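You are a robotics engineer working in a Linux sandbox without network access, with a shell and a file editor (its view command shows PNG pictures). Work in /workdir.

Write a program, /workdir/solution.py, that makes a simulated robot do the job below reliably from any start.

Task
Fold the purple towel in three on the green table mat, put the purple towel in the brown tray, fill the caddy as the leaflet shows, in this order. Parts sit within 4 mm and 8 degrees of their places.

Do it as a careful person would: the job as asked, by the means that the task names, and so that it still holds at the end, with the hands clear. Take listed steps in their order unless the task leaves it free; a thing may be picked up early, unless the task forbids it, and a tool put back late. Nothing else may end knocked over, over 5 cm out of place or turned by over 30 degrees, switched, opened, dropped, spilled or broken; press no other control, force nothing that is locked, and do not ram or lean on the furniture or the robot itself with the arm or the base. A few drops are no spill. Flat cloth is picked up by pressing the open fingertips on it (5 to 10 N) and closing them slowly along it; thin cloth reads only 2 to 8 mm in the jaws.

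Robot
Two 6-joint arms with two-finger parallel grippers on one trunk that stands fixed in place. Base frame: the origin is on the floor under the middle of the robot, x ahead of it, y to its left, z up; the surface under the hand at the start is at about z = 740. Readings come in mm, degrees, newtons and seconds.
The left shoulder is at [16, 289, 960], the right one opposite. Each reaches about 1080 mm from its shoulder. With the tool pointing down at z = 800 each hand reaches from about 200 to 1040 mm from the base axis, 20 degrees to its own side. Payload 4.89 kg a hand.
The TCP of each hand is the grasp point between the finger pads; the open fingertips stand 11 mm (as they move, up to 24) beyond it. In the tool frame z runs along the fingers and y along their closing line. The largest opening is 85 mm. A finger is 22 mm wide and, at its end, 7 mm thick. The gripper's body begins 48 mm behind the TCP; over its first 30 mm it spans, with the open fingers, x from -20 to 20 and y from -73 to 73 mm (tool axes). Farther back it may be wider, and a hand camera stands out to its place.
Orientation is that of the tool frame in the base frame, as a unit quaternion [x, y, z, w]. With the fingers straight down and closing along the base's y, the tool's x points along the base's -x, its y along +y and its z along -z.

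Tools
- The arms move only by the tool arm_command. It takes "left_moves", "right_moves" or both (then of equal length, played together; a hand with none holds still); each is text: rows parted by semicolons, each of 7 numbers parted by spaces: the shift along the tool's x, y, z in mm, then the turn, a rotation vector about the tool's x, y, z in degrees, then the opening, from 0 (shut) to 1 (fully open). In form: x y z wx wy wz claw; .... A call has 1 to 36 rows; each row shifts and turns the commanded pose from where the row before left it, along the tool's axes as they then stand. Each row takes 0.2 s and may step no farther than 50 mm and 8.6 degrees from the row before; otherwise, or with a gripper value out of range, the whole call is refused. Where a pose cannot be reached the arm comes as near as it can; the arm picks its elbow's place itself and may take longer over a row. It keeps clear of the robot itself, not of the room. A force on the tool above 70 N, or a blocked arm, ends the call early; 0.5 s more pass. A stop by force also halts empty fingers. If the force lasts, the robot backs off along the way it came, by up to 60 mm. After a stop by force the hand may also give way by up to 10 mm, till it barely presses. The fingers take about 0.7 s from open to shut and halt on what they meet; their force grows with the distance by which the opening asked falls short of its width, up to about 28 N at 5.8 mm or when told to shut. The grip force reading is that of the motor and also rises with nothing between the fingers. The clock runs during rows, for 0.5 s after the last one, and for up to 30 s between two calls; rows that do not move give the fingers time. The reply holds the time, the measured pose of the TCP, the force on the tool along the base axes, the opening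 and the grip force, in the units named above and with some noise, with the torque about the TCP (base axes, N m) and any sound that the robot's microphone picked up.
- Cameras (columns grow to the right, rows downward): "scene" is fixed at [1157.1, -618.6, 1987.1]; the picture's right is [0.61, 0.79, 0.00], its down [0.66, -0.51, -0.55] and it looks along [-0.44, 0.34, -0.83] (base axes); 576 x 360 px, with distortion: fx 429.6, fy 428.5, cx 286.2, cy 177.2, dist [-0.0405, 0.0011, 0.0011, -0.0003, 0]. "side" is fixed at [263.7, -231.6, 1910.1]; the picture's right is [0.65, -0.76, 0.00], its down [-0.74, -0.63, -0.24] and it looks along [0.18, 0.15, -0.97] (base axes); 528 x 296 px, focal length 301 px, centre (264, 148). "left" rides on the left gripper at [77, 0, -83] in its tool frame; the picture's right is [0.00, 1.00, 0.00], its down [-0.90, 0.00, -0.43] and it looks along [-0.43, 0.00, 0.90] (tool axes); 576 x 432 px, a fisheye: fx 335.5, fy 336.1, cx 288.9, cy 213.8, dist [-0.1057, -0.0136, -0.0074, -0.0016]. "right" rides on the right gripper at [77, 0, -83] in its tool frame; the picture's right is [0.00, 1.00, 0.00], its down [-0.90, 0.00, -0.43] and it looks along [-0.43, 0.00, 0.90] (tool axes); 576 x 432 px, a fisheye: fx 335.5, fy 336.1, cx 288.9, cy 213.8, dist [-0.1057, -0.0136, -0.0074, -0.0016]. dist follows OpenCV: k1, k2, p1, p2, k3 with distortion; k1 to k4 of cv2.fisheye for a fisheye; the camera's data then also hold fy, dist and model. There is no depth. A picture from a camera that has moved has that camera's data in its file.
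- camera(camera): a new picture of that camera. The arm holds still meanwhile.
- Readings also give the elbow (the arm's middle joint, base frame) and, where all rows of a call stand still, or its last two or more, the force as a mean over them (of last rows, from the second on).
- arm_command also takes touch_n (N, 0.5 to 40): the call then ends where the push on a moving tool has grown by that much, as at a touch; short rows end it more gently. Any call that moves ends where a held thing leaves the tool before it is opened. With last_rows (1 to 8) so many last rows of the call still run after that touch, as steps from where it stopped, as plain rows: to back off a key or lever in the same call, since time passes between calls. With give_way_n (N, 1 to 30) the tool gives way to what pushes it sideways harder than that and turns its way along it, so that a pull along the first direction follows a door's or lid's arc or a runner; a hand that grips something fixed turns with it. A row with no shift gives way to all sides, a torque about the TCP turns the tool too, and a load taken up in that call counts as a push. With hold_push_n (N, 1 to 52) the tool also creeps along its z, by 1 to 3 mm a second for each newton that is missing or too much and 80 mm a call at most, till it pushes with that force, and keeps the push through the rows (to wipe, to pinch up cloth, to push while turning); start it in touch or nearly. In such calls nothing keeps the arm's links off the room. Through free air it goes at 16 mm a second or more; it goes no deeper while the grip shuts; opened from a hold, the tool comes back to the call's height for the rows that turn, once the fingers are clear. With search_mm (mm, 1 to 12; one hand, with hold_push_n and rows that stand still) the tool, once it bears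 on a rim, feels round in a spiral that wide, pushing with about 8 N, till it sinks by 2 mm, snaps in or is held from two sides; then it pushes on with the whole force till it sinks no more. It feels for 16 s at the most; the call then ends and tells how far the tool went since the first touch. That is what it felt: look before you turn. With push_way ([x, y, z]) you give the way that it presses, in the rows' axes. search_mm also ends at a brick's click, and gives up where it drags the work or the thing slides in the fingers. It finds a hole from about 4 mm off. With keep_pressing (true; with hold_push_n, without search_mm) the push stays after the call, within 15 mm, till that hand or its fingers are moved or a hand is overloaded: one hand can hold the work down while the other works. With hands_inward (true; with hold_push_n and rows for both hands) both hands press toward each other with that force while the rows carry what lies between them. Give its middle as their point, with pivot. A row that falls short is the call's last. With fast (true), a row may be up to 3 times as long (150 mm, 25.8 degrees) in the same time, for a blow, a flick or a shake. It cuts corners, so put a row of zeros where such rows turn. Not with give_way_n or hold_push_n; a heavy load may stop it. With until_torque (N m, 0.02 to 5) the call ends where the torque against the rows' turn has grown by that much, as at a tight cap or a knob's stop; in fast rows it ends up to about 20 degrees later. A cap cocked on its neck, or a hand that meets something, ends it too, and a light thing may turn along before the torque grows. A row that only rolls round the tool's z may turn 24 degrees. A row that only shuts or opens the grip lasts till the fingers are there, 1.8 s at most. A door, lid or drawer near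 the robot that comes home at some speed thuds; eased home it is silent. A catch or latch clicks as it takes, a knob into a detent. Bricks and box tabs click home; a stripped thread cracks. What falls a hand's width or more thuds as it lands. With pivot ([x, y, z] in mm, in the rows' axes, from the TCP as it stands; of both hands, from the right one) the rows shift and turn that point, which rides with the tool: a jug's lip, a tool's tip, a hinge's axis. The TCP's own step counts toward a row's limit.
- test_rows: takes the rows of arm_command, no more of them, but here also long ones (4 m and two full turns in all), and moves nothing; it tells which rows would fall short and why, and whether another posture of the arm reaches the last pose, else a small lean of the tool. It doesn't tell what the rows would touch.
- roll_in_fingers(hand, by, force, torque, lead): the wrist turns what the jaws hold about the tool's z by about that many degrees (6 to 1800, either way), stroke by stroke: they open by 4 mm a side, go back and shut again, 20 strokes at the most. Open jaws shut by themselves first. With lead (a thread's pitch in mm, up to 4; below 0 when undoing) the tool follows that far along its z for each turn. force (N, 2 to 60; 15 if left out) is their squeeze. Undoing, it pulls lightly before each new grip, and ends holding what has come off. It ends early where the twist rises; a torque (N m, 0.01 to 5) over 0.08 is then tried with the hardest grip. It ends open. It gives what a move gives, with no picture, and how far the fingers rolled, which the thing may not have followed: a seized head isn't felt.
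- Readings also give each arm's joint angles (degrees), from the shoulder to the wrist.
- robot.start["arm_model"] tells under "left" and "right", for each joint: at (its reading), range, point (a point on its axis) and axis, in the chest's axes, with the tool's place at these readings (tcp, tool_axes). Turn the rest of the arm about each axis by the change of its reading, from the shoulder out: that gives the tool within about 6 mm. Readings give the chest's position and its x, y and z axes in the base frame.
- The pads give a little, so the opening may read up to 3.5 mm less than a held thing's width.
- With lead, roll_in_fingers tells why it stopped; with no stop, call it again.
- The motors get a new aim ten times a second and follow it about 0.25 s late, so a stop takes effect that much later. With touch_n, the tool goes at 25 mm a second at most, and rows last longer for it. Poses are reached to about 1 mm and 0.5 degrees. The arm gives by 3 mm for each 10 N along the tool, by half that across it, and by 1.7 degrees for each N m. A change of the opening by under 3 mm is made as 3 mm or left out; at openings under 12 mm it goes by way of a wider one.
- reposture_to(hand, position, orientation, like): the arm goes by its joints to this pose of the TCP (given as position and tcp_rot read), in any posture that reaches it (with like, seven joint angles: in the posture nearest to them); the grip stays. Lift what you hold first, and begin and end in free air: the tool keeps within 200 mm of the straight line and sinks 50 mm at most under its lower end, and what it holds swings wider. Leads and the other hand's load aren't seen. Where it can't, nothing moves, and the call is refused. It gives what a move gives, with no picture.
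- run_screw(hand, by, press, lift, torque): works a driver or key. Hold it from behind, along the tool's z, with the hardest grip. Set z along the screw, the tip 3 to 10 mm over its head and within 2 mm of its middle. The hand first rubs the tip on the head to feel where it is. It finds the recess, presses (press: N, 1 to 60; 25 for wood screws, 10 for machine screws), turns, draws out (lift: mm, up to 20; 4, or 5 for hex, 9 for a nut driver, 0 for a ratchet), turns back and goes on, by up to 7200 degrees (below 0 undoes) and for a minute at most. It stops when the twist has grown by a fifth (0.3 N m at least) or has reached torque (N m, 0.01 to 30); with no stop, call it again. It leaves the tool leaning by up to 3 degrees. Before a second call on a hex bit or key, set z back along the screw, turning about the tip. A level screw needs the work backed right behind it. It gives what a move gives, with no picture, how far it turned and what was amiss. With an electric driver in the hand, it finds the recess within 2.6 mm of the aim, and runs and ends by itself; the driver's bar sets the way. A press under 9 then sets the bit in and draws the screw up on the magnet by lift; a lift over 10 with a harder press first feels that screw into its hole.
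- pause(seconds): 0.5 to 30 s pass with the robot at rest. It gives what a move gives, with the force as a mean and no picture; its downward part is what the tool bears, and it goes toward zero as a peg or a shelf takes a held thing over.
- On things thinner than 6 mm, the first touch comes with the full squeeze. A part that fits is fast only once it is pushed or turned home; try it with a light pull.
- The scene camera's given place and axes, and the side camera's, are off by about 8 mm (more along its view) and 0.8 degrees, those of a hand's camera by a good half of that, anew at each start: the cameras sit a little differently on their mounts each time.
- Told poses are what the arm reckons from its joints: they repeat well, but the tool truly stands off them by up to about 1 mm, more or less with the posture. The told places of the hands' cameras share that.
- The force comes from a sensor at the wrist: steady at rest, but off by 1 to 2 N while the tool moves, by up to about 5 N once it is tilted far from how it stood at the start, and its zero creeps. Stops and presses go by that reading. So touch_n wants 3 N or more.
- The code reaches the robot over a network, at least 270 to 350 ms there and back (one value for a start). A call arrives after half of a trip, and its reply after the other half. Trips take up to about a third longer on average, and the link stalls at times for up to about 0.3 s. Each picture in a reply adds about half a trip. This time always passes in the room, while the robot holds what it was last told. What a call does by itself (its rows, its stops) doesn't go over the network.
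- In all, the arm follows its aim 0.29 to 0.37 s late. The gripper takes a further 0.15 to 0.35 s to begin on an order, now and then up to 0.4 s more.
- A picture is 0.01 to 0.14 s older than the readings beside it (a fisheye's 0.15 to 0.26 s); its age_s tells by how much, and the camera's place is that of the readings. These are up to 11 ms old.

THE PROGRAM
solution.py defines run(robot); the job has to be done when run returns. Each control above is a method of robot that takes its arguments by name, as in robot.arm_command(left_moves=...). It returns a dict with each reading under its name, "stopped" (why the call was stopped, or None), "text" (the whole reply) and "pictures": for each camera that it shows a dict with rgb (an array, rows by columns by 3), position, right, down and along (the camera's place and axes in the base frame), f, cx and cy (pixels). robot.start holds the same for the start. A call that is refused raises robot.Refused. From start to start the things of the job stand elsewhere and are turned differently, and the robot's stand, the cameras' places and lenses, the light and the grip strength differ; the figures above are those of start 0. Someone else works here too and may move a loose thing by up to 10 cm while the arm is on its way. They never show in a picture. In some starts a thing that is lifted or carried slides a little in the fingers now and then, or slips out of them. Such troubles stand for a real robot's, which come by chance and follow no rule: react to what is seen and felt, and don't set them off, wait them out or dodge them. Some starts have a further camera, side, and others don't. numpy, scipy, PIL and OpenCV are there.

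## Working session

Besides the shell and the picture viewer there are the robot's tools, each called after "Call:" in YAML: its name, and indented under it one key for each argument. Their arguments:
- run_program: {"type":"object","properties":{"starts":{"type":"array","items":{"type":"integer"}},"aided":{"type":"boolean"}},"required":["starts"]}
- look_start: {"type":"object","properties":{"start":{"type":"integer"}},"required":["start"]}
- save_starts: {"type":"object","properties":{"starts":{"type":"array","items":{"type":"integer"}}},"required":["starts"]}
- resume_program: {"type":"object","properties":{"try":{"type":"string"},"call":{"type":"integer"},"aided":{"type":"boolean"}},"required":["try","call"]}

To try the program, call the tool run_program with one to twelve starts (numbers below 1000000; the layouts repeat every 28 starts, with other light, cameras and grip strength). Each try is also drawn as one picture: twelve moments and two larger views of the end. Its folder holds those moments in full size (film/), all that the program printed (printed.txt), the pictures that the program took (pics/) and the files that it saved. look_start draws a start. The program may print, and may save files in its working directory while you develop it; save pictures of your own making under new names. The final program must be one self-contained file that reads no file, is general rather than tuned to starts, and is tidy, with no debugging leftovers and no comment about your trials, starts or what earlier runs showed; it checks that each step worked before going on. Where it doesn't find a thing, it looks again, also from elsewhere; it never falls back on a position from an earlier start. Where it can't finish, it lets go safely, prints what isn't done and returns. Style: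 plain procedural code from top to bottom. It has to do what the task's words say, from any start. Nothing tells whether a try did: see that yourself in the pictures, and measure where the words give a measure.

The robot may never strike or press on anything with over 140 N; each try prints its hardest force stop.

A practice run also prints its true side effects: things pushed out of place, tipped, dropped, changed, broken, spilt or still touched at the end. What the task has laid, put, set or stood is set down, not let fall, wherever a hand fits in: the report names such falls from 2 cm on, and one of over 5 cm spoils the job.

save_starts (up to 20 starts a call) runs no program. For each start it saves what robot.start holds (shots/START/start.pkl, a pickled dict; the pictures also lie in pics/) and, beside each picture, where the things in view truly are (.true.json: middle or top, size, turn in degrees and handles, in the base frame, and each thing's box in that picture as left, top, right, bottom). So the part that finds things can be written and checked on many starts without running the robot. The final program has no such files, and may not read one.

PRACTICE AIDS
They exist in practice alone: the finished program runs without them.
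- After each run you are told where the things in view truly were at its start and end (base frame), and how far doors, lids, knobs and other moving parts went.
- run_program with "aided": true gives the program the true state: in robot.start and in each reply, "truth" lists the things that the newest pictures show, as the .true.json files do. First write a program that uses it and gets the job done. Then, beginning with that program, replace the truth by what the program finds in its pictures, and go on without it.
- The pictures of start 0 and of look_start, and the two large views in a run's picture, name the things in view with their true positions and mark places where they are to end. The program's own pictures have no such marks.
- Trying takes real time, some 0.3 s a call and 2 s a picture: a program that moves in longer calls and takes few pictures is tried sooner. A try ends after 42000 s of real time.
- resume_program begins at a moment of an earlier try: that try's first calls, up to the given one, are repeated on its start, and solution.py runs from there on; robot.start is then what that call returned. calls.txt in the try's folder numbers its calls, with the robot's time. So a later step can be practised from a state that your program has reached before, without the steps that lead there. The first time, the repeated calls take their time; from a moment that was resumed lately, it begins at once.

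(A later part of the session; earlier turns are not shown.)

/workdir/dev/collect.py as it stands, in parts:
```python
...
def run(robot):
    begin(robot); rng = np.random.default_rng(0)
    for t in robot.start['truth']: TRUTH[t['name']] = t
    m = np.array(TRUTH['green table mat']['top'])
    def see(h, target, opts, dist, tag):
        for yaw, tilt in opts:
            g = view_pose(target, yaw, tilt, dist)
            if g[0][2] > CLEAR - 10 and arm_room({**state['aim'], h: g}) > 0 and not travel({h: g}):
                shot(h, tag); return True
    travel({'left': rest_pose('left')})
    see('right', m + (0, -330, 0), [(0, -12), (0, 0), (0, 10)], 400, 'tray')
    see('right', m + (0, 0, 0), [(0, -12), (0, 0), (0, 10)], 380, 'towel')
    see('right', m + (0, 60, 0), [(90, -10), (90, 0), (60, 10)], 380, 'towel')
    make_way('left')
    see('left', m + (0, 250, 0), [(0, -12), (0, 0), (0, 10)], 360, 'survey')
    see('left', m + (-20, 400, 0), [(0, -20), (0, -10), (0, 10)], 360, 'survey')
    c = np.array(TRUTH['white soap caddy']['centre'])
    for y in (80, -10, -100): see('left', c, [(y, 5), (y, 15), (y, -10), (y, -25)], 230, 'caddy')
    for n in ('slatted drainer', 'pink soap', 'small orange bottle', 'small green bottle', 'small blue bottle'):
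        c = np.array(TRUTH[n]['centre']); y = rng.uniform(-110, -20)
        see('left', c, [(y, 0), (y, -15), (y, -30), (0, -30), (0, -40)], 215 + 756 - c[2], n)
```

```bash
cd /workdir && ls runs/018_start12 runs/018_start12/pics | head -60; cat dev/last.sh dev/mont.py; cat runs/018_start12/log.txt | head -40
```

```text
runs/018_start12:
calls.txt
film
film.png
log.txt
pics
printed.txt
solution.py
v001.pkl
v002.pkl
v003.pkl
v004.pkl
v005.pkl
v006.pkl
v007.pkl
v008.pkl
v009.pkl
v010.pkl
v011.pkl
v012.pkl
v013.pkl

runs/018_start12/pics:
000_left.json
000_left.png
000_right.json
000_right.png
000_scene.json
000_scene.png
000_side.json
000_side.png
004_right.json
004_right.png
006_right.json
006_right.png
009_right.json
009_right.png
013_left.json
013_left.png
015_left.json
015_left.png
018_left.json
018_left.png
020_left.json
020_left.png
023_left.json
023_left.png
025_left.json
025_left.png
028_left.json
028_left.png
030_left.json
030_left.png
033_left.json
033_left.png
035_left.json
035_left.png
#!/bin/bash
# montage of the pictures of the newest run: cols scale
d=$(ls -d /workdir/runs/* | tail -1); echo $d; date
python3 /workdir/dev/mont.py /tmp/m.jpg $1 $2 $(ls $d/pics/*.png | grep -v /000_)
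import sys,cv2,numpy as np
out,cols,scale=sys.argv[1],int(sys.argv[2]),float(sys.argv[3])
ims=[]
for f in sys.argv[4:]:
    im=cv2.imread(f)
    im=cv2.resize(im,None,fx=scale,fy=scale,interpolation=cv2.INTER_AREA if scale<1 else cv2.INTER_CUBIC)
    cv2.putText(im,f[-34:],(2,12),0,0.4,(0,255,255),1)
    ims.append(im)
h=max(i.shape[0] for i in ims);w=max(i.shape[1] for i in ims)
rows=(len(ims)+cols-1)//cols
M=np.zeros((rows*h,cols*w,3),np.uint8)
for k,i in enumerate(ims): M[k//cols*h:k//cols*h+i.shape[0],k%cols*w:k%cols*w+i.shape[1]]=i
cv2.imwrite(out,M)
   t=2.6 l [ 440.1  462.6 1000.2] e [0.1 0.6 0.2] F [ 0.5 -0.9 -0.1] w 85.2   
   t=5.2 r [ 580.3 -440.1 1041.8] e [ 0.  -0.1  0.3] F [-0.1  0.  -0.1] w 85.2   
   view 1 right tray
   t=8.7 r [ 581.3 -110.  1021.6] e [-0.6  0.   0.1] F [-0.2 -0.5 -0.4] w 85.2   
   view 2 right towel
   t=13.0 r [ 554.6  -32.3 1021.8] e [-0.4  0.6 -0.5] F [ 0.5 -1.1 -0.2] w 85.2   
   view 3 right towel
   t=17.3 r [ 439.4 -462.2  999.7] e [-0.6 -0.2 -0.3] F [0.6 0.1 0.1] w 85.2   
   t=20.3 l [ 583.5  139.8 1001.4] e [-0.1 -0.2 -0.2] F [ 0.6 -1.  -0.4] w 85.2   
   view 4 left survey
   t=23.0 l [599.5 290.8 995.7] e [-0.2  0.8  0.6] F [ 1.1 -1.7 -0.2] w 85.2   
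   view 5 left survey
   t=27.0 l [694.7 212.7 897.5] e [-0.1 -0.2  0.8] F [-0.6 -0.1  0.1] w 85.2   
   view 6 left caddy
   t=31.0 l [693.9 213.8 897.6] e [-0.  -0.4  0.9] F [ 0.3 -0.3 -0.1] w 85.2   
   view 7 left caddy
   t=35.0 l [695.2 214.6 897.5] e [ 0.  -0.5  0.8] F [-0.3 -0.5  0.1] w 85.2   
   view 8 left caddy
   t=38.2 l [384.5 277.1 878.5] e [-0.6 -0.  -0.4] F [ 0.5 -0.9  0.2] w 85.2   
   view 9 left slatted drainer
   t=41.0 l [559.4 187.9 879. ] e [-0.8 -0.6  0. ] F [-0.2 -0.7  0.4] w 85.2   
   view 10 left pink soap
   t=43.8 l [477.   59.8 880.1] e [-0.7 -0.7  0.1] F [0.4 0.  0. ] w 85.2   
   view 11 left small orange bottle
   t=46.1 l [554.7  66.9 880.1] e [-0.2  0.1  0.1] F [-0.4 -0.6  0.1] w 85.2   
   view 12 left small green bottle
   t=49.7 l [586.  299.2 880.3] e [-0.6  0.1  0.2] F [ 0.5 -1.4 -0.1] w 85.2   
   view 13 left small blue bottle
```

```bash
cd /workdir && python3 dev/mont.py /tmp/m.jpg 4 0.75 $(ls runs/018_start12/pics/*.png | grep -v /000_)
```

```text
(no output)
```

View /tmp/m.jpg

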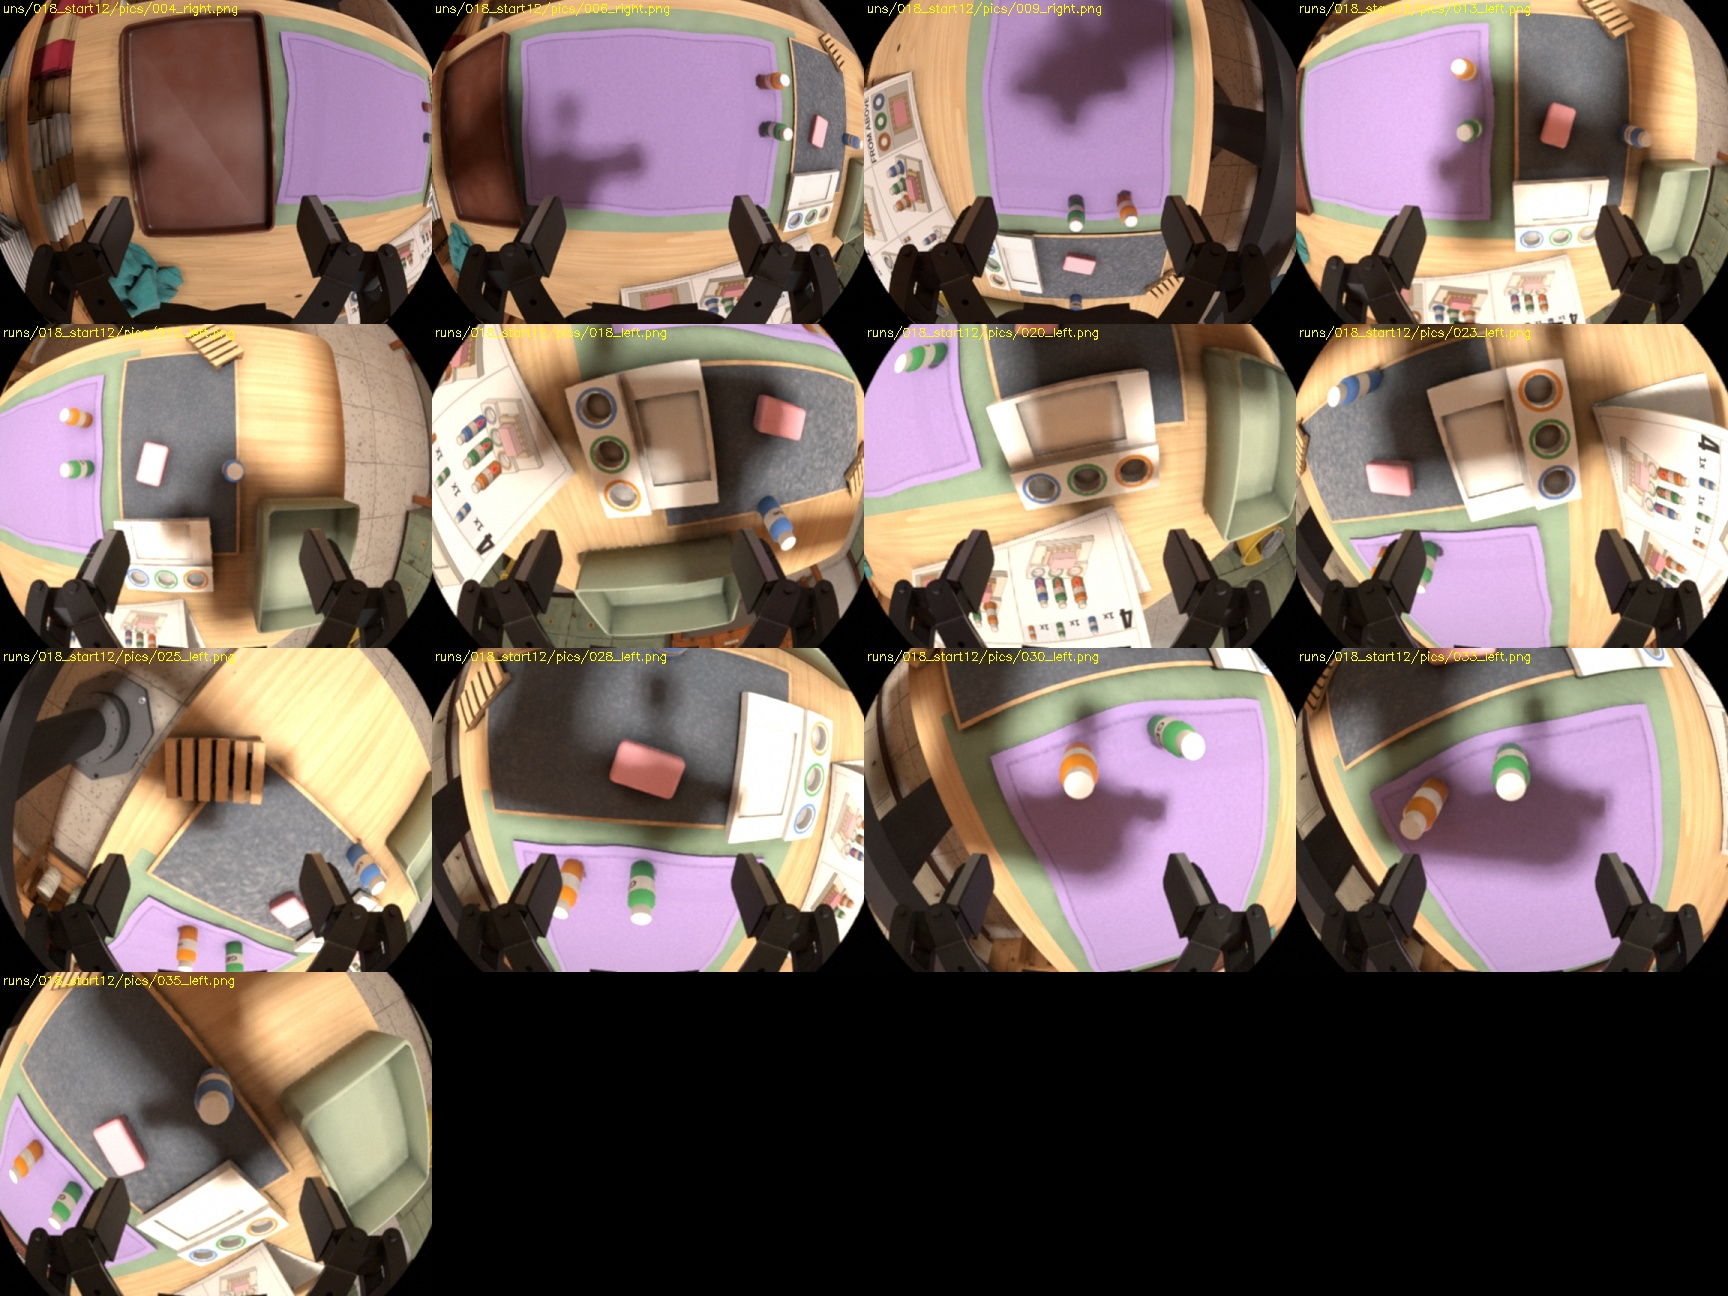

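```bash
cd /workdir && python3 - <<'E'
s=open('dev/collect.py').read()
s=s.replace("""    see('left', m + (0, 250, 0), [(0, -12), (0, 0), (0, 10)], 360, 'survey')
    see('left', m + (-20, 400, 0), [(0, -20), (0, -10), (0, 10)], 360, 'survey')
""","""    see('left', m + (-20, 350, 0), [(-90, -12), (-90, 0), (-70, -12), (-60, -25)], 380, 'survey')
    see('left', m + (-70, 310, 0), [(0, -20), (0, -10), (0, -30)], 360, 'survey')
    see('left', m + (-20, 300, 0), [(80, -8), (70, 0), (60, 10)], 380, 'survey')
""")
open('dev/collect.py','w').write(s)
E
cat src/p0_head.py src/dev.py src/p1_motion.py dev/collect.py > solution.py
```

```text
(no output)
```

Call:
run_program:
  starts: [28,57,86,115,144,173,202,231,260,289,318,347]
  aided: true

```text
start 28: the program ran to its end; ended at 53 s after 30 calls; force stops 0; side effects: none; picture: runs/019_start28/film.png
truly, at the start (base frame, mm): purple towel middle [505.0, -159.0, 743.0], its own corners [[349.0, -383.0, 744.0], [647.0, -386.0, 743.0], [655.0, 56.0, 745.0], [357.0, 59.0, 742.0]], 100% lying open; green table mat top [505.0, -160.0, 740.0], turned -90.0 degrees; tray top [493.0, -528.0, 745.0], turned -85.0 degrees; white soap caddy middle [592.0, 118.0, 759.0], turned -120.0 degrees; slatted drainer middle [369.0, 251.0, 756.0], turned -54.0 degrees; pink soap middle [360.0, 48.0, 754.0], turned -88.0 degrees; small orange bottle middle [457.0, 146.0, 784.0], turned 104.0 degrees; small green bottle middle [440.0, 59.0, 757.0], turned -4.0 degrees; small blue bottle middle [620.0, 241.0, 784.0], turned -75.0 degrees; caddy board middle [504.0, 189.0, 744.0], turned -89.0 degrees; green linen box middle [660.0, 370.0, 775.0], turned -90.0 degrees; leaflet middle [873.0, -9.0, 873.0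], turned -97.0 degrees; brown tray middle [493.0, -528.0, 754.0], turned -85.0 degrees
truly, at the end (base frame, mm): purple towel middle [505.0, -159.0, 743.0], its own corners [[349.0, -383.0, 744.0], [647.0, -386.0, 743.0], [655.0, 56.0, 745.0], [357.0, 59.0, 742.0]], 100% lying open; green table mat top [505.0, -160.0, 740.0], turned -90.0 degrees; tray top [493.0, -528.0, 745.0], turned -85.0 degrees; white soap caddy middle [592.0, 118.0, 759.0], turned -120.0 degrees; slatted drainer middle [369.0, 251.0, 756.0], turned -54.0 degrees; pink soap middle [360.0, 48.0, 754.0], turned -88.0 degrees; small orange bottle middle [457.0, 146.0, 784.0], turned 104.0 degrees; small green bottle middle [440.0, 59.0, 757.0], turned -4.0 degrees; small blue bottle middle [620.0, 241.0, 784.0], turned -75.0 degrees; green linen box middle [660.0, 370.0, 775.0], turned -90.0 degrees; caddy board middle [504.0, 189.0, 744.0], turned -89.0 degrees; brown tray middle [493.0, -528.0, 754.0], turned -85.0 degrees; leaflet middle [873.0, -9.0, 873.0], turned -97.0 degrees

start 57: the program ran to its end; ended at 53 s after 30 calls; force stops 0; side effects: none; picture: runs/019_start57/film.png
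truly, at the start (base frame, mm): purple towel middle [605.0, -259.0, 743.0], its own corners [[449.0, -482.0, 746.0], [747.0, -486.0, 743.0], [755.0, -44.0, 745.0], [457.0, -41.0, 743.0]], 100% lying open; green table mat top [605.0, -260.0, 740.0], turned -90.0 degrees; tray top [612.0, -630.0, 745.0], turned -99.0 degrees; white soap caddy middle [697.0, 3.0, 759.0], turned -57.0 degrees; slatted drainer middle [459.0, 175.0, 756.0], turned 110.0 degrees; pink soap middle [519.0, 26.0, 757.0], turned 114.0 degrees; small orange bottle middle [527.0, -54.0, 781.0], turned -73.0 degrees; small green bottle middle [580.0, 4.0, 784.0], turned -53.0 degrees; small blue bottle middle [605.0, 146.0, 784.0], turned 93.0 degrees; caddy board middle [601.0, 91.0, 744.0], turned -89.0 degrees; brown tray middle [612.0, -630.0, 754.0], turned -99.0 degrees; green linen box middle [760.0, 270.0, 775.0], turned -90.0 degrees
truly, at the end (base frame, mm): purple towel middle [605.0, -259.0, 743.0], its own corners [[449.0, -482.0, 746.0], [747.0, -486.0, 743.0], [755.0, -44.0, 745.0], [457.0, -41.0, 743.0]], 100% lying open; green table mat top [605.0, -260.0, 740.0], turned -90.0 degrees; tray top [612.0, -630.0, 745.0], turned -99.0 degrees; white soap caddy middle [697.0, 3.0, 759.0], turned -57.0 degrees; slatted drainer middle [459.0, 175.0, 756.0], turned 110.0 degrees; pink soap middle [519.0, 26.0, 757.0], turned 114.0 degrees; small orange bottle middle [527.0, -54.0, 781.0], turned -73.0 degrees; small green bottle middle [580.0, 4.0, 784.0], turned -53.0 degrees; small blue bottle middle [605.0, 146.0, 784.0], turned 93.0 degrees; caddy board middle [601.0, 91.0, 744.0], turned -89.0 degrees; green linen box middle [760.0, 270.0, 775.0], turned -90.0 degrees; brown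 tray middle [612.0, -630.0, 754.0], turned -99.0 degrees

start 86: the program ran to its end; ended at 52 s after 30 calls; force stops 0; side effects: none; picture: runs/019_start86/film.png
truly, at the start (base frame, mm): purple towel middle [605.0, -159.0, 743.0], its own corners [[449.0, -383.0, 744.0], [747.0, -386.0, 743.0], [755.0, 56.0, 745.0], [457.0, 59.0, 743.0]], 100% lying open; green table mat top [605.0, -160.0, 740.0], turned -90.0 degrees; tray top [602.0, -544.0, 745.0], turned -79.0 degrees; white soap caddy middle [710.0, 136.0, 759.0], turned 154.0 degrees; slatted drainer middle [444.0, 288.0, 754.0], turned -74.0 degrees; pink soap middle [517.0, 29.0, 755.0], turned -8.0 degrees; small orange bottle middle [491.0, 98.0, 784.0], turned 84.0 degrees; small green bottle middle [586.0, 100.0, 784.0], turned -100.0 degrees; small blue bottle middle [613.0, 267.0, 784.0], turned 24.0 degrees; caddy board middle [577.0, 182.0, 744.0], turned -90.0 degrees; brown tray middle [602.0, -544.0, 754.0], turned -79.0 degrees; green linen box middle [750.0, 372.0, 775.0], turned -89.0 degrees
truly, at the end (base frame, mm): purple towel middle [605.0, -159.0, 743.0], its own corners [[449.0, -383.0, 744.0], [747.0, -386.0, 743.0], [755.0, 56.0, 745.0], [457.0, 59.0, 743.0]], 100% lying open; green table mat top [605.0, -160.0, 740.0], turned -90.0 degrees; tray top [602.0, -544.0, 745.0], turned -79.0 degrees; white soap caddy middle [710.0, 136.0, 759.0], turned 154.0 degrees; slatted drainer middle [444.0, 288.0, 754.0], turned -74.0 degrees; pink soap middle [517.0, 29.0, 755.0], turned -8.0 degrees; small orange bottle middle [491.0, 98.0, 784.0], turned 84.0 degrees; small green bottle middle [586.0, 100.0, 784.0], turned -100.0 degrees; small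 blue bottle middle [613.0, 267.0, 784.0], turned 24.0 degrees; caddy board middle [577.0, 182.0, 744.0], turned -90.0 degrees; green linen box middle [750.0, 372.0, 775.0], turned -89.0 degrees; brown tray middle [602.0, -544.0, 754.0], turned -79.0 degrees

start 115: the program ran to its end; ended at 55 s after 30 calls; force stops 0; side effects: none; picture: runs/019_start115/film.png
truly, at the start (base frame, mm): purple towel middle [505.0, -259.0, 743.0], its own corners [[349.0, -483.0, 744.0], [647.0, -486.0, 743.0], [655.0, -44.0, 745.0], [357.0, -41.0, 742.0]], 100% lying open; green table mat top [505.0, -260.0, 740.0], turned -90.0 degrees; tray top [499.0, -623.0, 745.0], turned -95.0 degrees; white soap caddy middle [624.0, 20.0, 759.0], turned 58.0 degrees; slatted drainer middle [353.0, 144.0, 756.0], turned -124.0 degrees; pink soap middle [358.0, -66.0, 754.0], turned -165.0 degrees; small orange bottle middle [481.0, 88.0, 784.0], turned -113.0 degrees; small green bottle middle [449.0, -72.0, 781.0], turned -1.0 degrees; small blue bottle middle [450.0, 147.0, 784.0], turned -90.0 degrees; brown tray middle [499.0, -623.0, 754.0], turned -95.0 degrees; caddy board middle [490.0, 85.0, 744.0], turned -90.0 degrees; leaflet middle [866.0, -126.0, 873.0], turned -93.0 degrees; green linen box middle [666.0, 261.0, 775.0], turned -90.0 degrees
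truly, at the end (base frame, mm): purple towel middle [505.0, -259.0, 743.0], its own corners [[349.0, -483.0, 744.0], [647.0, -486.0, 743.0], [655.0, -44.0, 745.0], [357.0, -41.0, 742.0]], 100% lying open; green table mat top [505.0, -260.0, 740.0], turned -90.0 degrees; tray top [499.0, -623.0, 745.0], turned -95.0 degrees; white soap caddy middle [624.0, 20.0, 759.0], turned 58.0 degrees; slatted drainer middle [353.0, 144.0, 756.0], turned -124.0 degrees; pink soap middle [358.0, -66.0, 754.0], turned -165.0 degrees; small orange bottle middle [481.0, 88.0, 784.0], turned -113.0 degrees; small green bottle middle [449.0, -72.0, 781.0], turned -1.0 degrees; small blue bottle middle [450.0, 147.0, 784.0], turned -90.0 degrees; caddy board middle [490.0, 85.0, 744.0], turned -90.0 degrees; green linen box middle [666.0, 261.0, 775.0], turned -90.0 degrees; brown tray middle [499.0, -623.0, 754.0], turned -95.0 degrees

start 144: the program ran to its end; ended at 53 s after 30 calls; force stops 0; side effects: none; picture: runs/019_start144/film.png
truly, at the start (base frame, mm): purple towel middle [455.0, -109.0, 743.0], its own corners [[299.0, -333.0, 744.0], [597.0, -336.0, 743.0], [605.0, 106.0, 745.0], [307.0, 109.0, 743.0]], 100% lying open; green table mat top [455.0, -110.0, 740.0], turned -90.0 degrees; tray top [467.0, -512.0, 745.0], turned -85.0 degrees; white soap caddy middle [556.0, 181.0, 759.0], turned 33.0 degrees; slatted drainer middle [390.0, 312.0, 756.0], turned -46.0 degrees; pink soap middle [311.0, 112.0, 756.0], turned -124.0 degrees; small orange bottle middle [401.0, 86.0, 781.0], turned -176.0 degrees; small green bottle middle [407.0, 228.0, 784.0], turned -164.0 degrees; small blue bottle middle [466.0, 313.0, 784.0], turned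 79.0 degrees; green linen box middle [610.0, 420.0, 775.0], turned -90.0 degrees; caddy board middle [434.0, 234.0, 744.0], turned -88.0 degrees; leaflet middle [826.0, -37.0, 873.0], turned -97.0 degrees
truly, at the end (base frame, mm): purple towel middle [455.0, -109.0, 743.0], its own corners [[299.0, -333.0, 744.0], [597.0, -336.0, 743.0], [605.0, 106.0, 745.0], [307.0, 109.0, 743.0]], 100% lying open; green table mat top [455.0, -110.0, 740.0], turned -90.0 degrees; tray top [467.0, -512.0, 745.0], turned -85.0 degrees; white soap caddy middle [556.0, 181.0, 759.0], turned 33.0 degrees; slatted drainer middle [390.0, 312.0, 756.0], turned -46.0 degrees; pink soap middle [311.0, 112.0, 756.0], turned -124.0 degrees; small orange bottle middle [401.0, 86.0, 781.0], turned -176.0 degrees; small green bottle middle [407.0, 228.0, 784.0], turned -164.0 degrees; small blue bottle middle [466.0, 313.0, 784.0], turned 79.0 degrees; caddy board middle [434.0, 234.0, 744.0], turned -88.0 degrees; green linen box middle [610.0, 420.0, 775.0], turned -90.0 degrees; brown tray middle [467.0, -512.0, 754.0], turned -85.0 degrees; banded pack of pillowcases middle [378.0, -886.0, 967.0], turned 179.0 degrees; banded pack of pillowcases middle [378.0, -886.0, 932.0], turned -178.0 degrees; banded pack of pillowcases middle [377.0, -886.0, 897.0], turned -178.0 degrees; teal t-shirt middle [790.0, -613.0, 770.0], its own corners (two of the hem, then the upper outer ends) [[736.0, -629.0, 741.0], [748.0, -567.0, 741.0], [772.0, -517.0, 741.0], [835.0, -631.0, 741.0]], the middle of its top edge [778.0, -562.0, 773.0], 21% lying open

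start 173: the program ran to its end; ended at 53 s after 30 calls; force stops 0; side effects: none; picture: runs/019_start173/film.png
truly, at the start (base frame, mm): purple towel middle [405.0, -209.0, 743.0], its own corners [[249.0, -433.0, 744.0], [547.0, -436.0, 743.0], [555.0, 6.0, 745.0], [257.0, 9.0, 743.0]], 100% lying open; green table mat top [405.0, -210.0, 740.0], turned -90.0 degrees; tray top [396.0, -591.0, 745.0], turned -82.0 degrees; white soap caddy middle [511.0, 142.0, 759.0], turned -90.0 degrees; slatted drainer middle [268.0, 227.0, 753.0], turned 175.0 degrees; pink soap middle [316.0, 119.0, 757.0], turned -14.0 degrees; small orange bottle middle [419.0, 33.0, 776.0], turned 157.0 degrees; small green bottle middle [338.0, 40.0, 776.0], turned 112.0 degrees; small blue bottle middle [342.0, 222.0, 784.0], turned 63.0 degrees; caddy board middle [419.0, 143.0, 744.0], turned -90.0 degrees; green linen box middle [560.0, 320.0, 775.0], turned -90.0 degrees; leaflet middle [745.0, -185.0, 873.0], turned -105.0 degrees; brown tray middle [396.0, -591.0, 754.0], turned -82.0 degrees
truly, at the end (base frame, mm): purple towel middle [405.0, -209.0, 743.0], its own corners [[249.0, -433.0, 744.0], [547.0, -436.0, 743.0], [555.0, 6.0, 745.0], [257.0, 9.0, 743.0]], 100% lying open; green table mat top [405.0, -210.0, 740.0], turned -90.0 degrees; tray top [396.0, -591.0, 745.0], turned -82.0 degrees; white soap caddy middle [511.0, 142.0, 759.0], turned -90.0 degrees; slatted drainer middle [268.0, 227.0, 753.0], turned 175.0 degrees; pink soap middle [316.0, 119.0, 757.0], turned -14.0 degrees; small orange bottle middle [419.0, 33.0, 776.0], turned 157.0 degrees; small green bottle middle [338.0, 40.0, 776.0], turned 112.0 degrees; small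 blue bottle middle [342.0, 222.0, 784.0], turned 63.0 degrees; caddy board middle [419.0, 143.0, 744.0], turned -90.0 degrees; green linen box middle [560.0, 320.0, 775.0], turned -90.0 degrees; brown tray middle [396.0, -591.0, 754.0], turned -82.0 degrees; leaflet middle [745.0, -185.0, 873.0], turned -105.0 degrees

start 202: the program ran to its end; ended at 52 s after 30 calls; force stops 0; side effects: none; picture: runs/019_start202/film.png
truly, at the start (base frame, mm): purple towel middle [605.0, -209.0, 743.0], its own corners [[449.0, -433.0, 744.0], [747.0, -436.0, 743.0], [755.0, 6.0, 745.0], [457.0, 9.0, 743.0]], 100% lying open; green table mat top [605.0, -210.0, 740.0], turned -90.0 degrees; tray top [603.0, -614.0, 745.0], turned -103.0 degrees; white soap caddy middle [715.0, 124.0, 759.0], turned 169.0 degrees; slatted drainer middle [529.0, 228.0, 756.0], turned -74.0 degrees; pink soap middle [511.0, 109.0, 757.0], turned 172.0 degrees; small orange bottle middle [596.0, 89.0, 784.0], turned -74.0 degrees; small green bottle middle [632.0, -19.0, 781.0], turned -116.0 degrees; small blue bottle middle [445.0, 50.0, 776.0], turned -146.0 degrees; caddy board middle [638.0, 142.0, 744.0], turned -91.0 degrees; brown tray middle [603.0, -614.0, 754.0], turned -103.0 degrees; green linen box middle [732.0, 324.0, 775.0], turned -88.0 degrees
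truly, at the end (base frame, mm): purple towel middle [605.0, -209.0, 743.0], its own corners [[449.0, -433.0, 744.0], [747.0, -436.0, 743.0], [755.0, 6.0, 745.0], [457.0, 9.0, 743.0]], 100% lying open; green table mat top [605.0, -210.0, 740.0], turned -90.0 degrees; tray top [603.0, -614.0, 745.0], turned -103.0 degrees; white soap caddy middle [715.0, 124.0, 759.0], turned 169.0 degrees; slatted drainer middle [529.0, 228.0, 756.0], turned -74.0 degrees; pink soap middle [511.0, 109.0, 757.0], turned 172.0 degrees; small orange bottle middle [596.0, 89.0, 784.0], turned -74.0 degrees; small green bottle middle [632.0, -19.0, 781.0], turned -116.0 degrees; small blue bottle middle [445.0, 50.0, 776.0], turned -146.0 degrees; caddy board middle [638.0, 142.0, 744.0], turned -91.0 degrees; brown tray middle [603.0, -614.0, 754.0], turned -103.0 degrees; green linen box middle [732.0, 324.0, 775.0], turned -88.0 degrees

start 231: the program ran to its end; ended at 54 s after 30 calls; force stops 0; side effects: none; picture: runs/019_start231/film.png
truly, at the start (base frame, mm): purple towel middle [555.0, -159.0, 743.0], its own corners [[399.0, -383.0, 744.0], [697.0, -386.0, 743.0], [705.0, 56.0, 745.0], [407.0, 59.0, 743.0]], 100% lying open; green table mat top [555.0, -160.0, 740.0], turned -90.0 degrees; tray top [545.0, -574.0, 745.0], turned -96.0 degrees; white soap caddy middle [688.0, 199.0, 759.0], turned 37.0 degrees; slatted drainer middle [395.0, 196.0, 756.0], turned -4.0 degrees; pink soap middle [422.0, 130.0, 757.0], turned 0.0 degrees; small orange bottle middle [439.0, 47.0, 781.0], turned -119.0 degrees; small green bottle middle [608.0, 26.0, 781.0], turned 111.0 degrees; small blue bottle middle [335.0, 267.0, 753.0], turned 88.0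 degrees; brown tray middle [545.0, -574.0, 754.0], turned -96.0 degrees; green linen box middle [710.0, 370.0, 775.0], turned -90.0 degrees; caddy board middle [540.0, 185.0, 744.0], turned -90.0 degrees
truly, at the end (base frame, mm): purple towel middle [555.0, -159.0, 743.0], its own corners [[399.0, -383.0, 744.0], [697.0, -386.0, 743.0], [705.0, 56.0, 745.0], [407.0, 59.0, 743.0]], 100% lying open; green table mat top [555.0, -160.0, 740.0], turned -90.0 degrees; tray top [545.0, -574.0, 745.0], turned -96.0 degrees; white soap caddy middle [688.0, 199.0, 759.0], turned 37.0 degrees; slatted drainer middle [395.0, 196.0, 756.0], turned -4.0 degrees; pink soap middle [422.0, 130.0, 757.0], turned 0.0 degrees; small orange bottle middle [439.0, 47.0, 781.0], turned -119.0 degrees; small green bottle middle [608.0, 26.0, 781.0], turned 111.0 degrees; small blue bottle middle [335.0, 267.0, 753.0], turned 88.0 degrees; caddy board middle [540.0, 185.0, 744.0], turned -90.0 degrees; brown tray middle [545.0, -574.0, 754.0], turned -96.0 degrees; green linen box middle [710.0, 370.0, 775.0], turned -90.0 degrees

start 260: the program ran to its end; ended at 55 s after 30 calls; force stops 0; side effects: none; picture: runs/019_start260/film.png
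truly, at the start (base frame, mm): purple towel middle [554.0, -159.0, 746.0], its own corners [[405.0, -375.0, 771.0], [694.0, -387.0, 743.0], [703.0, 55.0, 744.0], [410.0, 51.0, 756.0]], 99% lying open; green table mat top [555.0, -160.0, 740.0], turned -90.0 degrees; tray top [565.0, -483.0, 745.0], turned -105.0 degrees; white soap caddy middle [658.0, 169.0, 759.0], turned -91.0 degrees; slatted drainer middle [403.0, 252.0, 753.0], turned -91.0 degrees; pink soap middle [451.0, 27.0, 749.0], turned -134.0 degrees; small orange bottle middle [575.0, 35.0, 758.0], turned -3.0 degrees; small green bottle middle [493.0, 131.0, 784.0], turned 1.0 degrees; small blue bottle middle [504.0, 228.0, 784.0], turned -136.0 degrees; brown tray middle [565.0, -483.0, 754.0], turned -105.0 degrees; caddy board middle [557.0, 172.0, 744.0], turned -91.0 degrees; green linen box middle [688.0, 373.0, 775.0], turned -89.0 degrees
truly, at the end (base frame, mm): purple towel middle [554.0, -159.0, 746.0], its own corners [[405.0, -375.0, 771.0], [694.0, -387.0, 743.0], [703.0, 55.0, 744.0], [410.0, 51.0, 756.0]], 99% lying open; green table mat top [555.0, -160.0, 740.0], turned -90.0 degrees; tray top [565.0, -483.0, 745.0], turned -105.0 degrees; white soap caddy middle [658.0, 169.0, 759.0], turned -91.0 degrees; slatted drainer middle [403.0, 252.0, 753.0], turned -91.0 degrees; pink soap middle [451.0, 27.0, 749.0], turned -134.0 degrees; small orange bottle middle [575.0, 35.0, 758.0], turned -3.0 degrees; small green bottle middle [493.0, 131.0, 784.0], turned 1.0 degrees; small blue bottle middle [504.0, 228.0, 784.0], turned -136.0 degrees; caddy board middle [557.0, 172.0, 744.0], turned -91.0 degrees; green linen box middle [688.0, 373.0, 775.0], turned -89.0 degrees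; brown tray middle [565.0, -483.0, 754.0], turned -105.0 degrees

start 289: the program ran to its end; ended at 56 s after 30 calls; force stops 0; side effects: none; picture: runs/019_start289/film.png
truly, at the start (base frame, mm): purple towel middle [505.0, -259.0, 743.0], its own corners [[349.0, -483.0, 744.0], [647.0, -486.0, 743.0], [655.0, -44.0, 745.0], [357.0, -41.0, 743.0]], 100% lying open; green table mat top [505.0, -260.0, 740.0], turned -90.0 degrees; tray top [506.0, -647.0, 745.0], turned -94.0 degrees; white soap caddy middle [623.0, 44.0, 759.0], turned -151.0 degrees; slatted drainer middle [337.0, 150.0, 755.0], turned -64.0 degrees; pink soap middle [361.0, -9.0, 756.0], turned -79.0 degrees; small orange bottle middle [485.0, 66.0, 784.0], turned 16.0 degrees; small green bottle middle [453.0, -68.0, 757.0], turned -16.0 degrees; small blue bottle middle [355.0, 56.0, 784.0], turned -67.0 degrees; caddy board middle [491.0, 78.0, 744.0], turned -94.0 degrees; brown tray middle [506.0, -647.0, 754.0], turned -94.0 degrees; leaflet middle [866.0, -149.0, 873.0], turned -80.0 degrees; green linen box middle [660.0, 270.0, 775.0], turned -90.0 degrees
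truly, at the end (base frame, mm): purple towel middle [505.0, -259.0, 743.0], its own corners [[349.0, -483.0, 744.0], [647.0, -486.0, 743.0], [655.0, -44.0, 745.0], [357.0, -41.0, 743.0]], 100% lying open; green table mat top [505.0, -260.0, 740.0], turned -90.0 degrees; tray top [506.0, -647.0, 745.0], turned -94.0 degrees; white soap caddy middle [623.0, 44.0, 759.0], turned -151.0 degrees; slatted drainer middle [337.0, 150.0, 755.0], turned -64.0 degrees; pink soap middle [361.0, -9.0, 756.0], turned -79.0 degrees; small orange bottle middle [485.0, 66.0, 784.0], turned 16.0 degrees; small green bottle middle [453.0, -68.0, 757.0], turned -16.0 degrees; small blue bottle middle [355.0, 56.0, 784.0], turned -67.0 degrees; caddy board middle [491.0, 78.0, 744.0], turned -94.0 degrees; brown tray middle [506.0, -647.0, 754.0], turned -94.0 degrees; green linen box middle [660.0, 270.0, 775.0], turned -90.0 degrees

start 318: the program ran to its end; ended at 53 s after 30 calls; force stops 0; side effects: none; picture: runs/019_start318/film.png
truly, at the start (base frame, mm): purple towel middle [555.0, -159.0, 743.0], its own corners [[399.0, -383.0, 744.0], [697.0, -386.0, 743.0], [705.0, 56.0, 745.0], [407.0, 59.0, 743.0]], 100% lying open; green table mat top [555.0, -160.0, 740.0], turned -90.0 degrees; tray top [579.0, -542.0, 745.0], turned -84.0 degrees; white soap caddy middle [674.0, 206.0, 759.0], turned -159.0 degrees; slatted drainer middle [386.0, 88.0, 753.0], turned -77.0 degrees; pink soap middle [534.0, 27.0, 755.0], turned 73.0 degrees; small orange bottle middle [461.0, 115.0, 761.0], turned 4.0 degrees; small green bottle middle [543.0, 100.0, 784.0], turned -172.0 degrees; small blue bottle middle [455.0, 315.0, 753.0], turned 0.0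 degrees; caddy board middle [540.0, 185.0, 744.0], turned -90.0 degrees; brown tray middle [579.0, -542.0, 754.0], turned -84.0 degrees; green linen box middle [693.0, 376.0, 775.0], turned -90.0 degrees; leaflet middle [896.0, -44.0, 873.0], turned -92.0 degrees
truly, at the end (base frame, mm): purple towel middle [555.0, -159.0, 743.0], its own corners [[399.0, -383.0, 744.0], [697.0, -386.0, 743.0], [705.0, 56.0, 745.0], [407.0, 59.0, 743.0]], 100% lying open; green table mat top [555.0, -160.0, 740.0], turned -90.0 degrees; tray top [579.0, -542.0, 745.0], turned -84.0 degrees; white soap caddy middle [674.0, 206.0, 759.0], turned -159.0 degrees; slatted drainer middle [386.0, 88.0, 753.0], turned -77.0 degrees; pink soap middle [534.0, 27.0, 755.0], turned 73.0 degrees; small orange bottle middle [461.0, 115.0, 761.0], turned 4.0 degrees; small green bottle middle [543.0, 100.0, 784.0], turned -172.0 degrees; small blue bottle middle [455.0, 315.0, 753.0], turned 0.0 degrees; caddy board middle [540.0, 185.0, 744.0], turned -90.0 degrees; green linen box middle [693.0, 376.0, 775.0], turned -90.0 degrees; brown tray middle [579.0, -542.0, 754.0], turned -84.0 degrees

start 347: the program ran to its end; ended at 54 s after 30 calls; force stops 0; side effects: none; picture: runs/019_start347/film.png
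truly, at the start (base frame, mm): purple towel middle [555.0, -159.0, 743.0], its own corners [[399.0, -383.0, 744.0], [697.0, -386.0, 743.0], [705.0, 56.0, 745.0], [407.0, 59.0, 743.0]], 100% lying open; green table mat top [555.0, -160.0, 740.0], turned -90.0 degrees; tray top [551.0, -565.0, 745.0], turned -80.0 degrees; white soap caddy middle [674.0, 181.0, 759.0], turned 127.0 degrees; slatted drainer middle [380.0, 267.0, 753.0], turned 5.0 degrees; pink soap middle [446.0, 130.0, 757.0], turned -4.0 degrees; small orange bottle middle [539.0, 38.0, 781.0], turned -50.0 degrees; small green bottle middle [558.0, 134.0, 784.0], turned -10.0 degrees; small blue bottle middle [500.0, 247.0, 784.0], turned -90.0 degrees; caddy board middle [540.0, 185.0, 744.0], turned -90.0 degrees; green linen box middle [714.0, 365.0, 775.0], turned -89.0 degrees; brown tray middle [551.0, -565.0, 754.0], turned -80.0 degrees; leaflet middle [896.0, -17.0, 873.0], turned -92.0 degrees
truly, at the end (base frame, mm): purple towel middle [555.0, -159.0, 743.0], its own corners [[399.0, -383.0, 744.0], [697.0, -386.0, 743.0], [705.0, 56.0, 745.0], [407.0, 59.0, 743.0]], 100% lying open; green table mat top [555.0, -160.0, 740.0], turned -90.0 degrees; tray top [551.0, -565.0, 745.0], turned -80.0 degrees; white soap caddy middle [674.0, 181.0, 759.0], turned 127.0 degrees; slatted drainer middle [380.0, 267.0, 753.0], turned 5.0 degrees; pink soap middle [446.0, 130.0, 757.0], turned -4.0 degrees; small orange bottle middle [539.0, 38.0, 781.0], turned -50.0 degrees; small green bottle middle [558.0, 134.0, 784.0], turned -10.0 degrees; small blue bottle middle [500.0, 247.0, 784.0], turned -90.0 degrees; caddy board middle [540.0, 185.0, 744.0], turned -90.0 degrees; green linen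 box middle [714.0, 365.0, 775.0], turned -89.0 degrees; brown tray middle [551.0, -565.0, 754.0], turned -80.0 degrees; leaflet middle [896.0, -17.0, 873.0], turned -92.0 degrees
```

```bash
cd /workdir && python3 - <<'E'
import pickle,glob,cv2,numpy as np
d=pickle.load(open('runs/019_start28/v008.pkl','rb'))
print({k:(v if k!='png' else None) for k,v in d['pic'].items()}, d['tag'], d['tool'])
ims=[]
for r in sorted(glob.glob('runs/019_*')):
    d=pickle.load(open(r+'/v008.pkl','rb'))
    im=cv2.imdecode(d['pic']['png'],1)[20:290,130:450]
    ims.append(cv2.resize(im,None,fx=1.4,fy=1.4,interpolation=cv2.INTER_CUBIC))
cv2.imwrite('/tmp/m.jpg',np.vstack([np.hstack(ims[i:i+4]) for i in range(0,12,4)]))
E
```

```text
{'position': array([507.9, 132.3, 973.8]), 'right': array([ 0.1745,  0.9847, -0.0018]), 'down': array([ 0.8468, -0.1491,  0.5106]), 'along': array([ 0.5024, -0.0906, -0.8598]), 'f': 335.5, 'cx': 288.9, 'cy': 213.8, 'fy': 336.1, 'dist': array([-0.1057, -0.0136, -0.0074, -0.0016]), 'model': 'fisheye', 'age_s': 0.167, 'png': None} caddy (array([591.4, 118.3, 897. ]), array([[-0.98045846,  0.17560178,  0.08868605],
       [ 0.17470162,  0.98445919, -0.01787324],
       [-0.09044637, -0.00203037, -0.99589926]]))
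```

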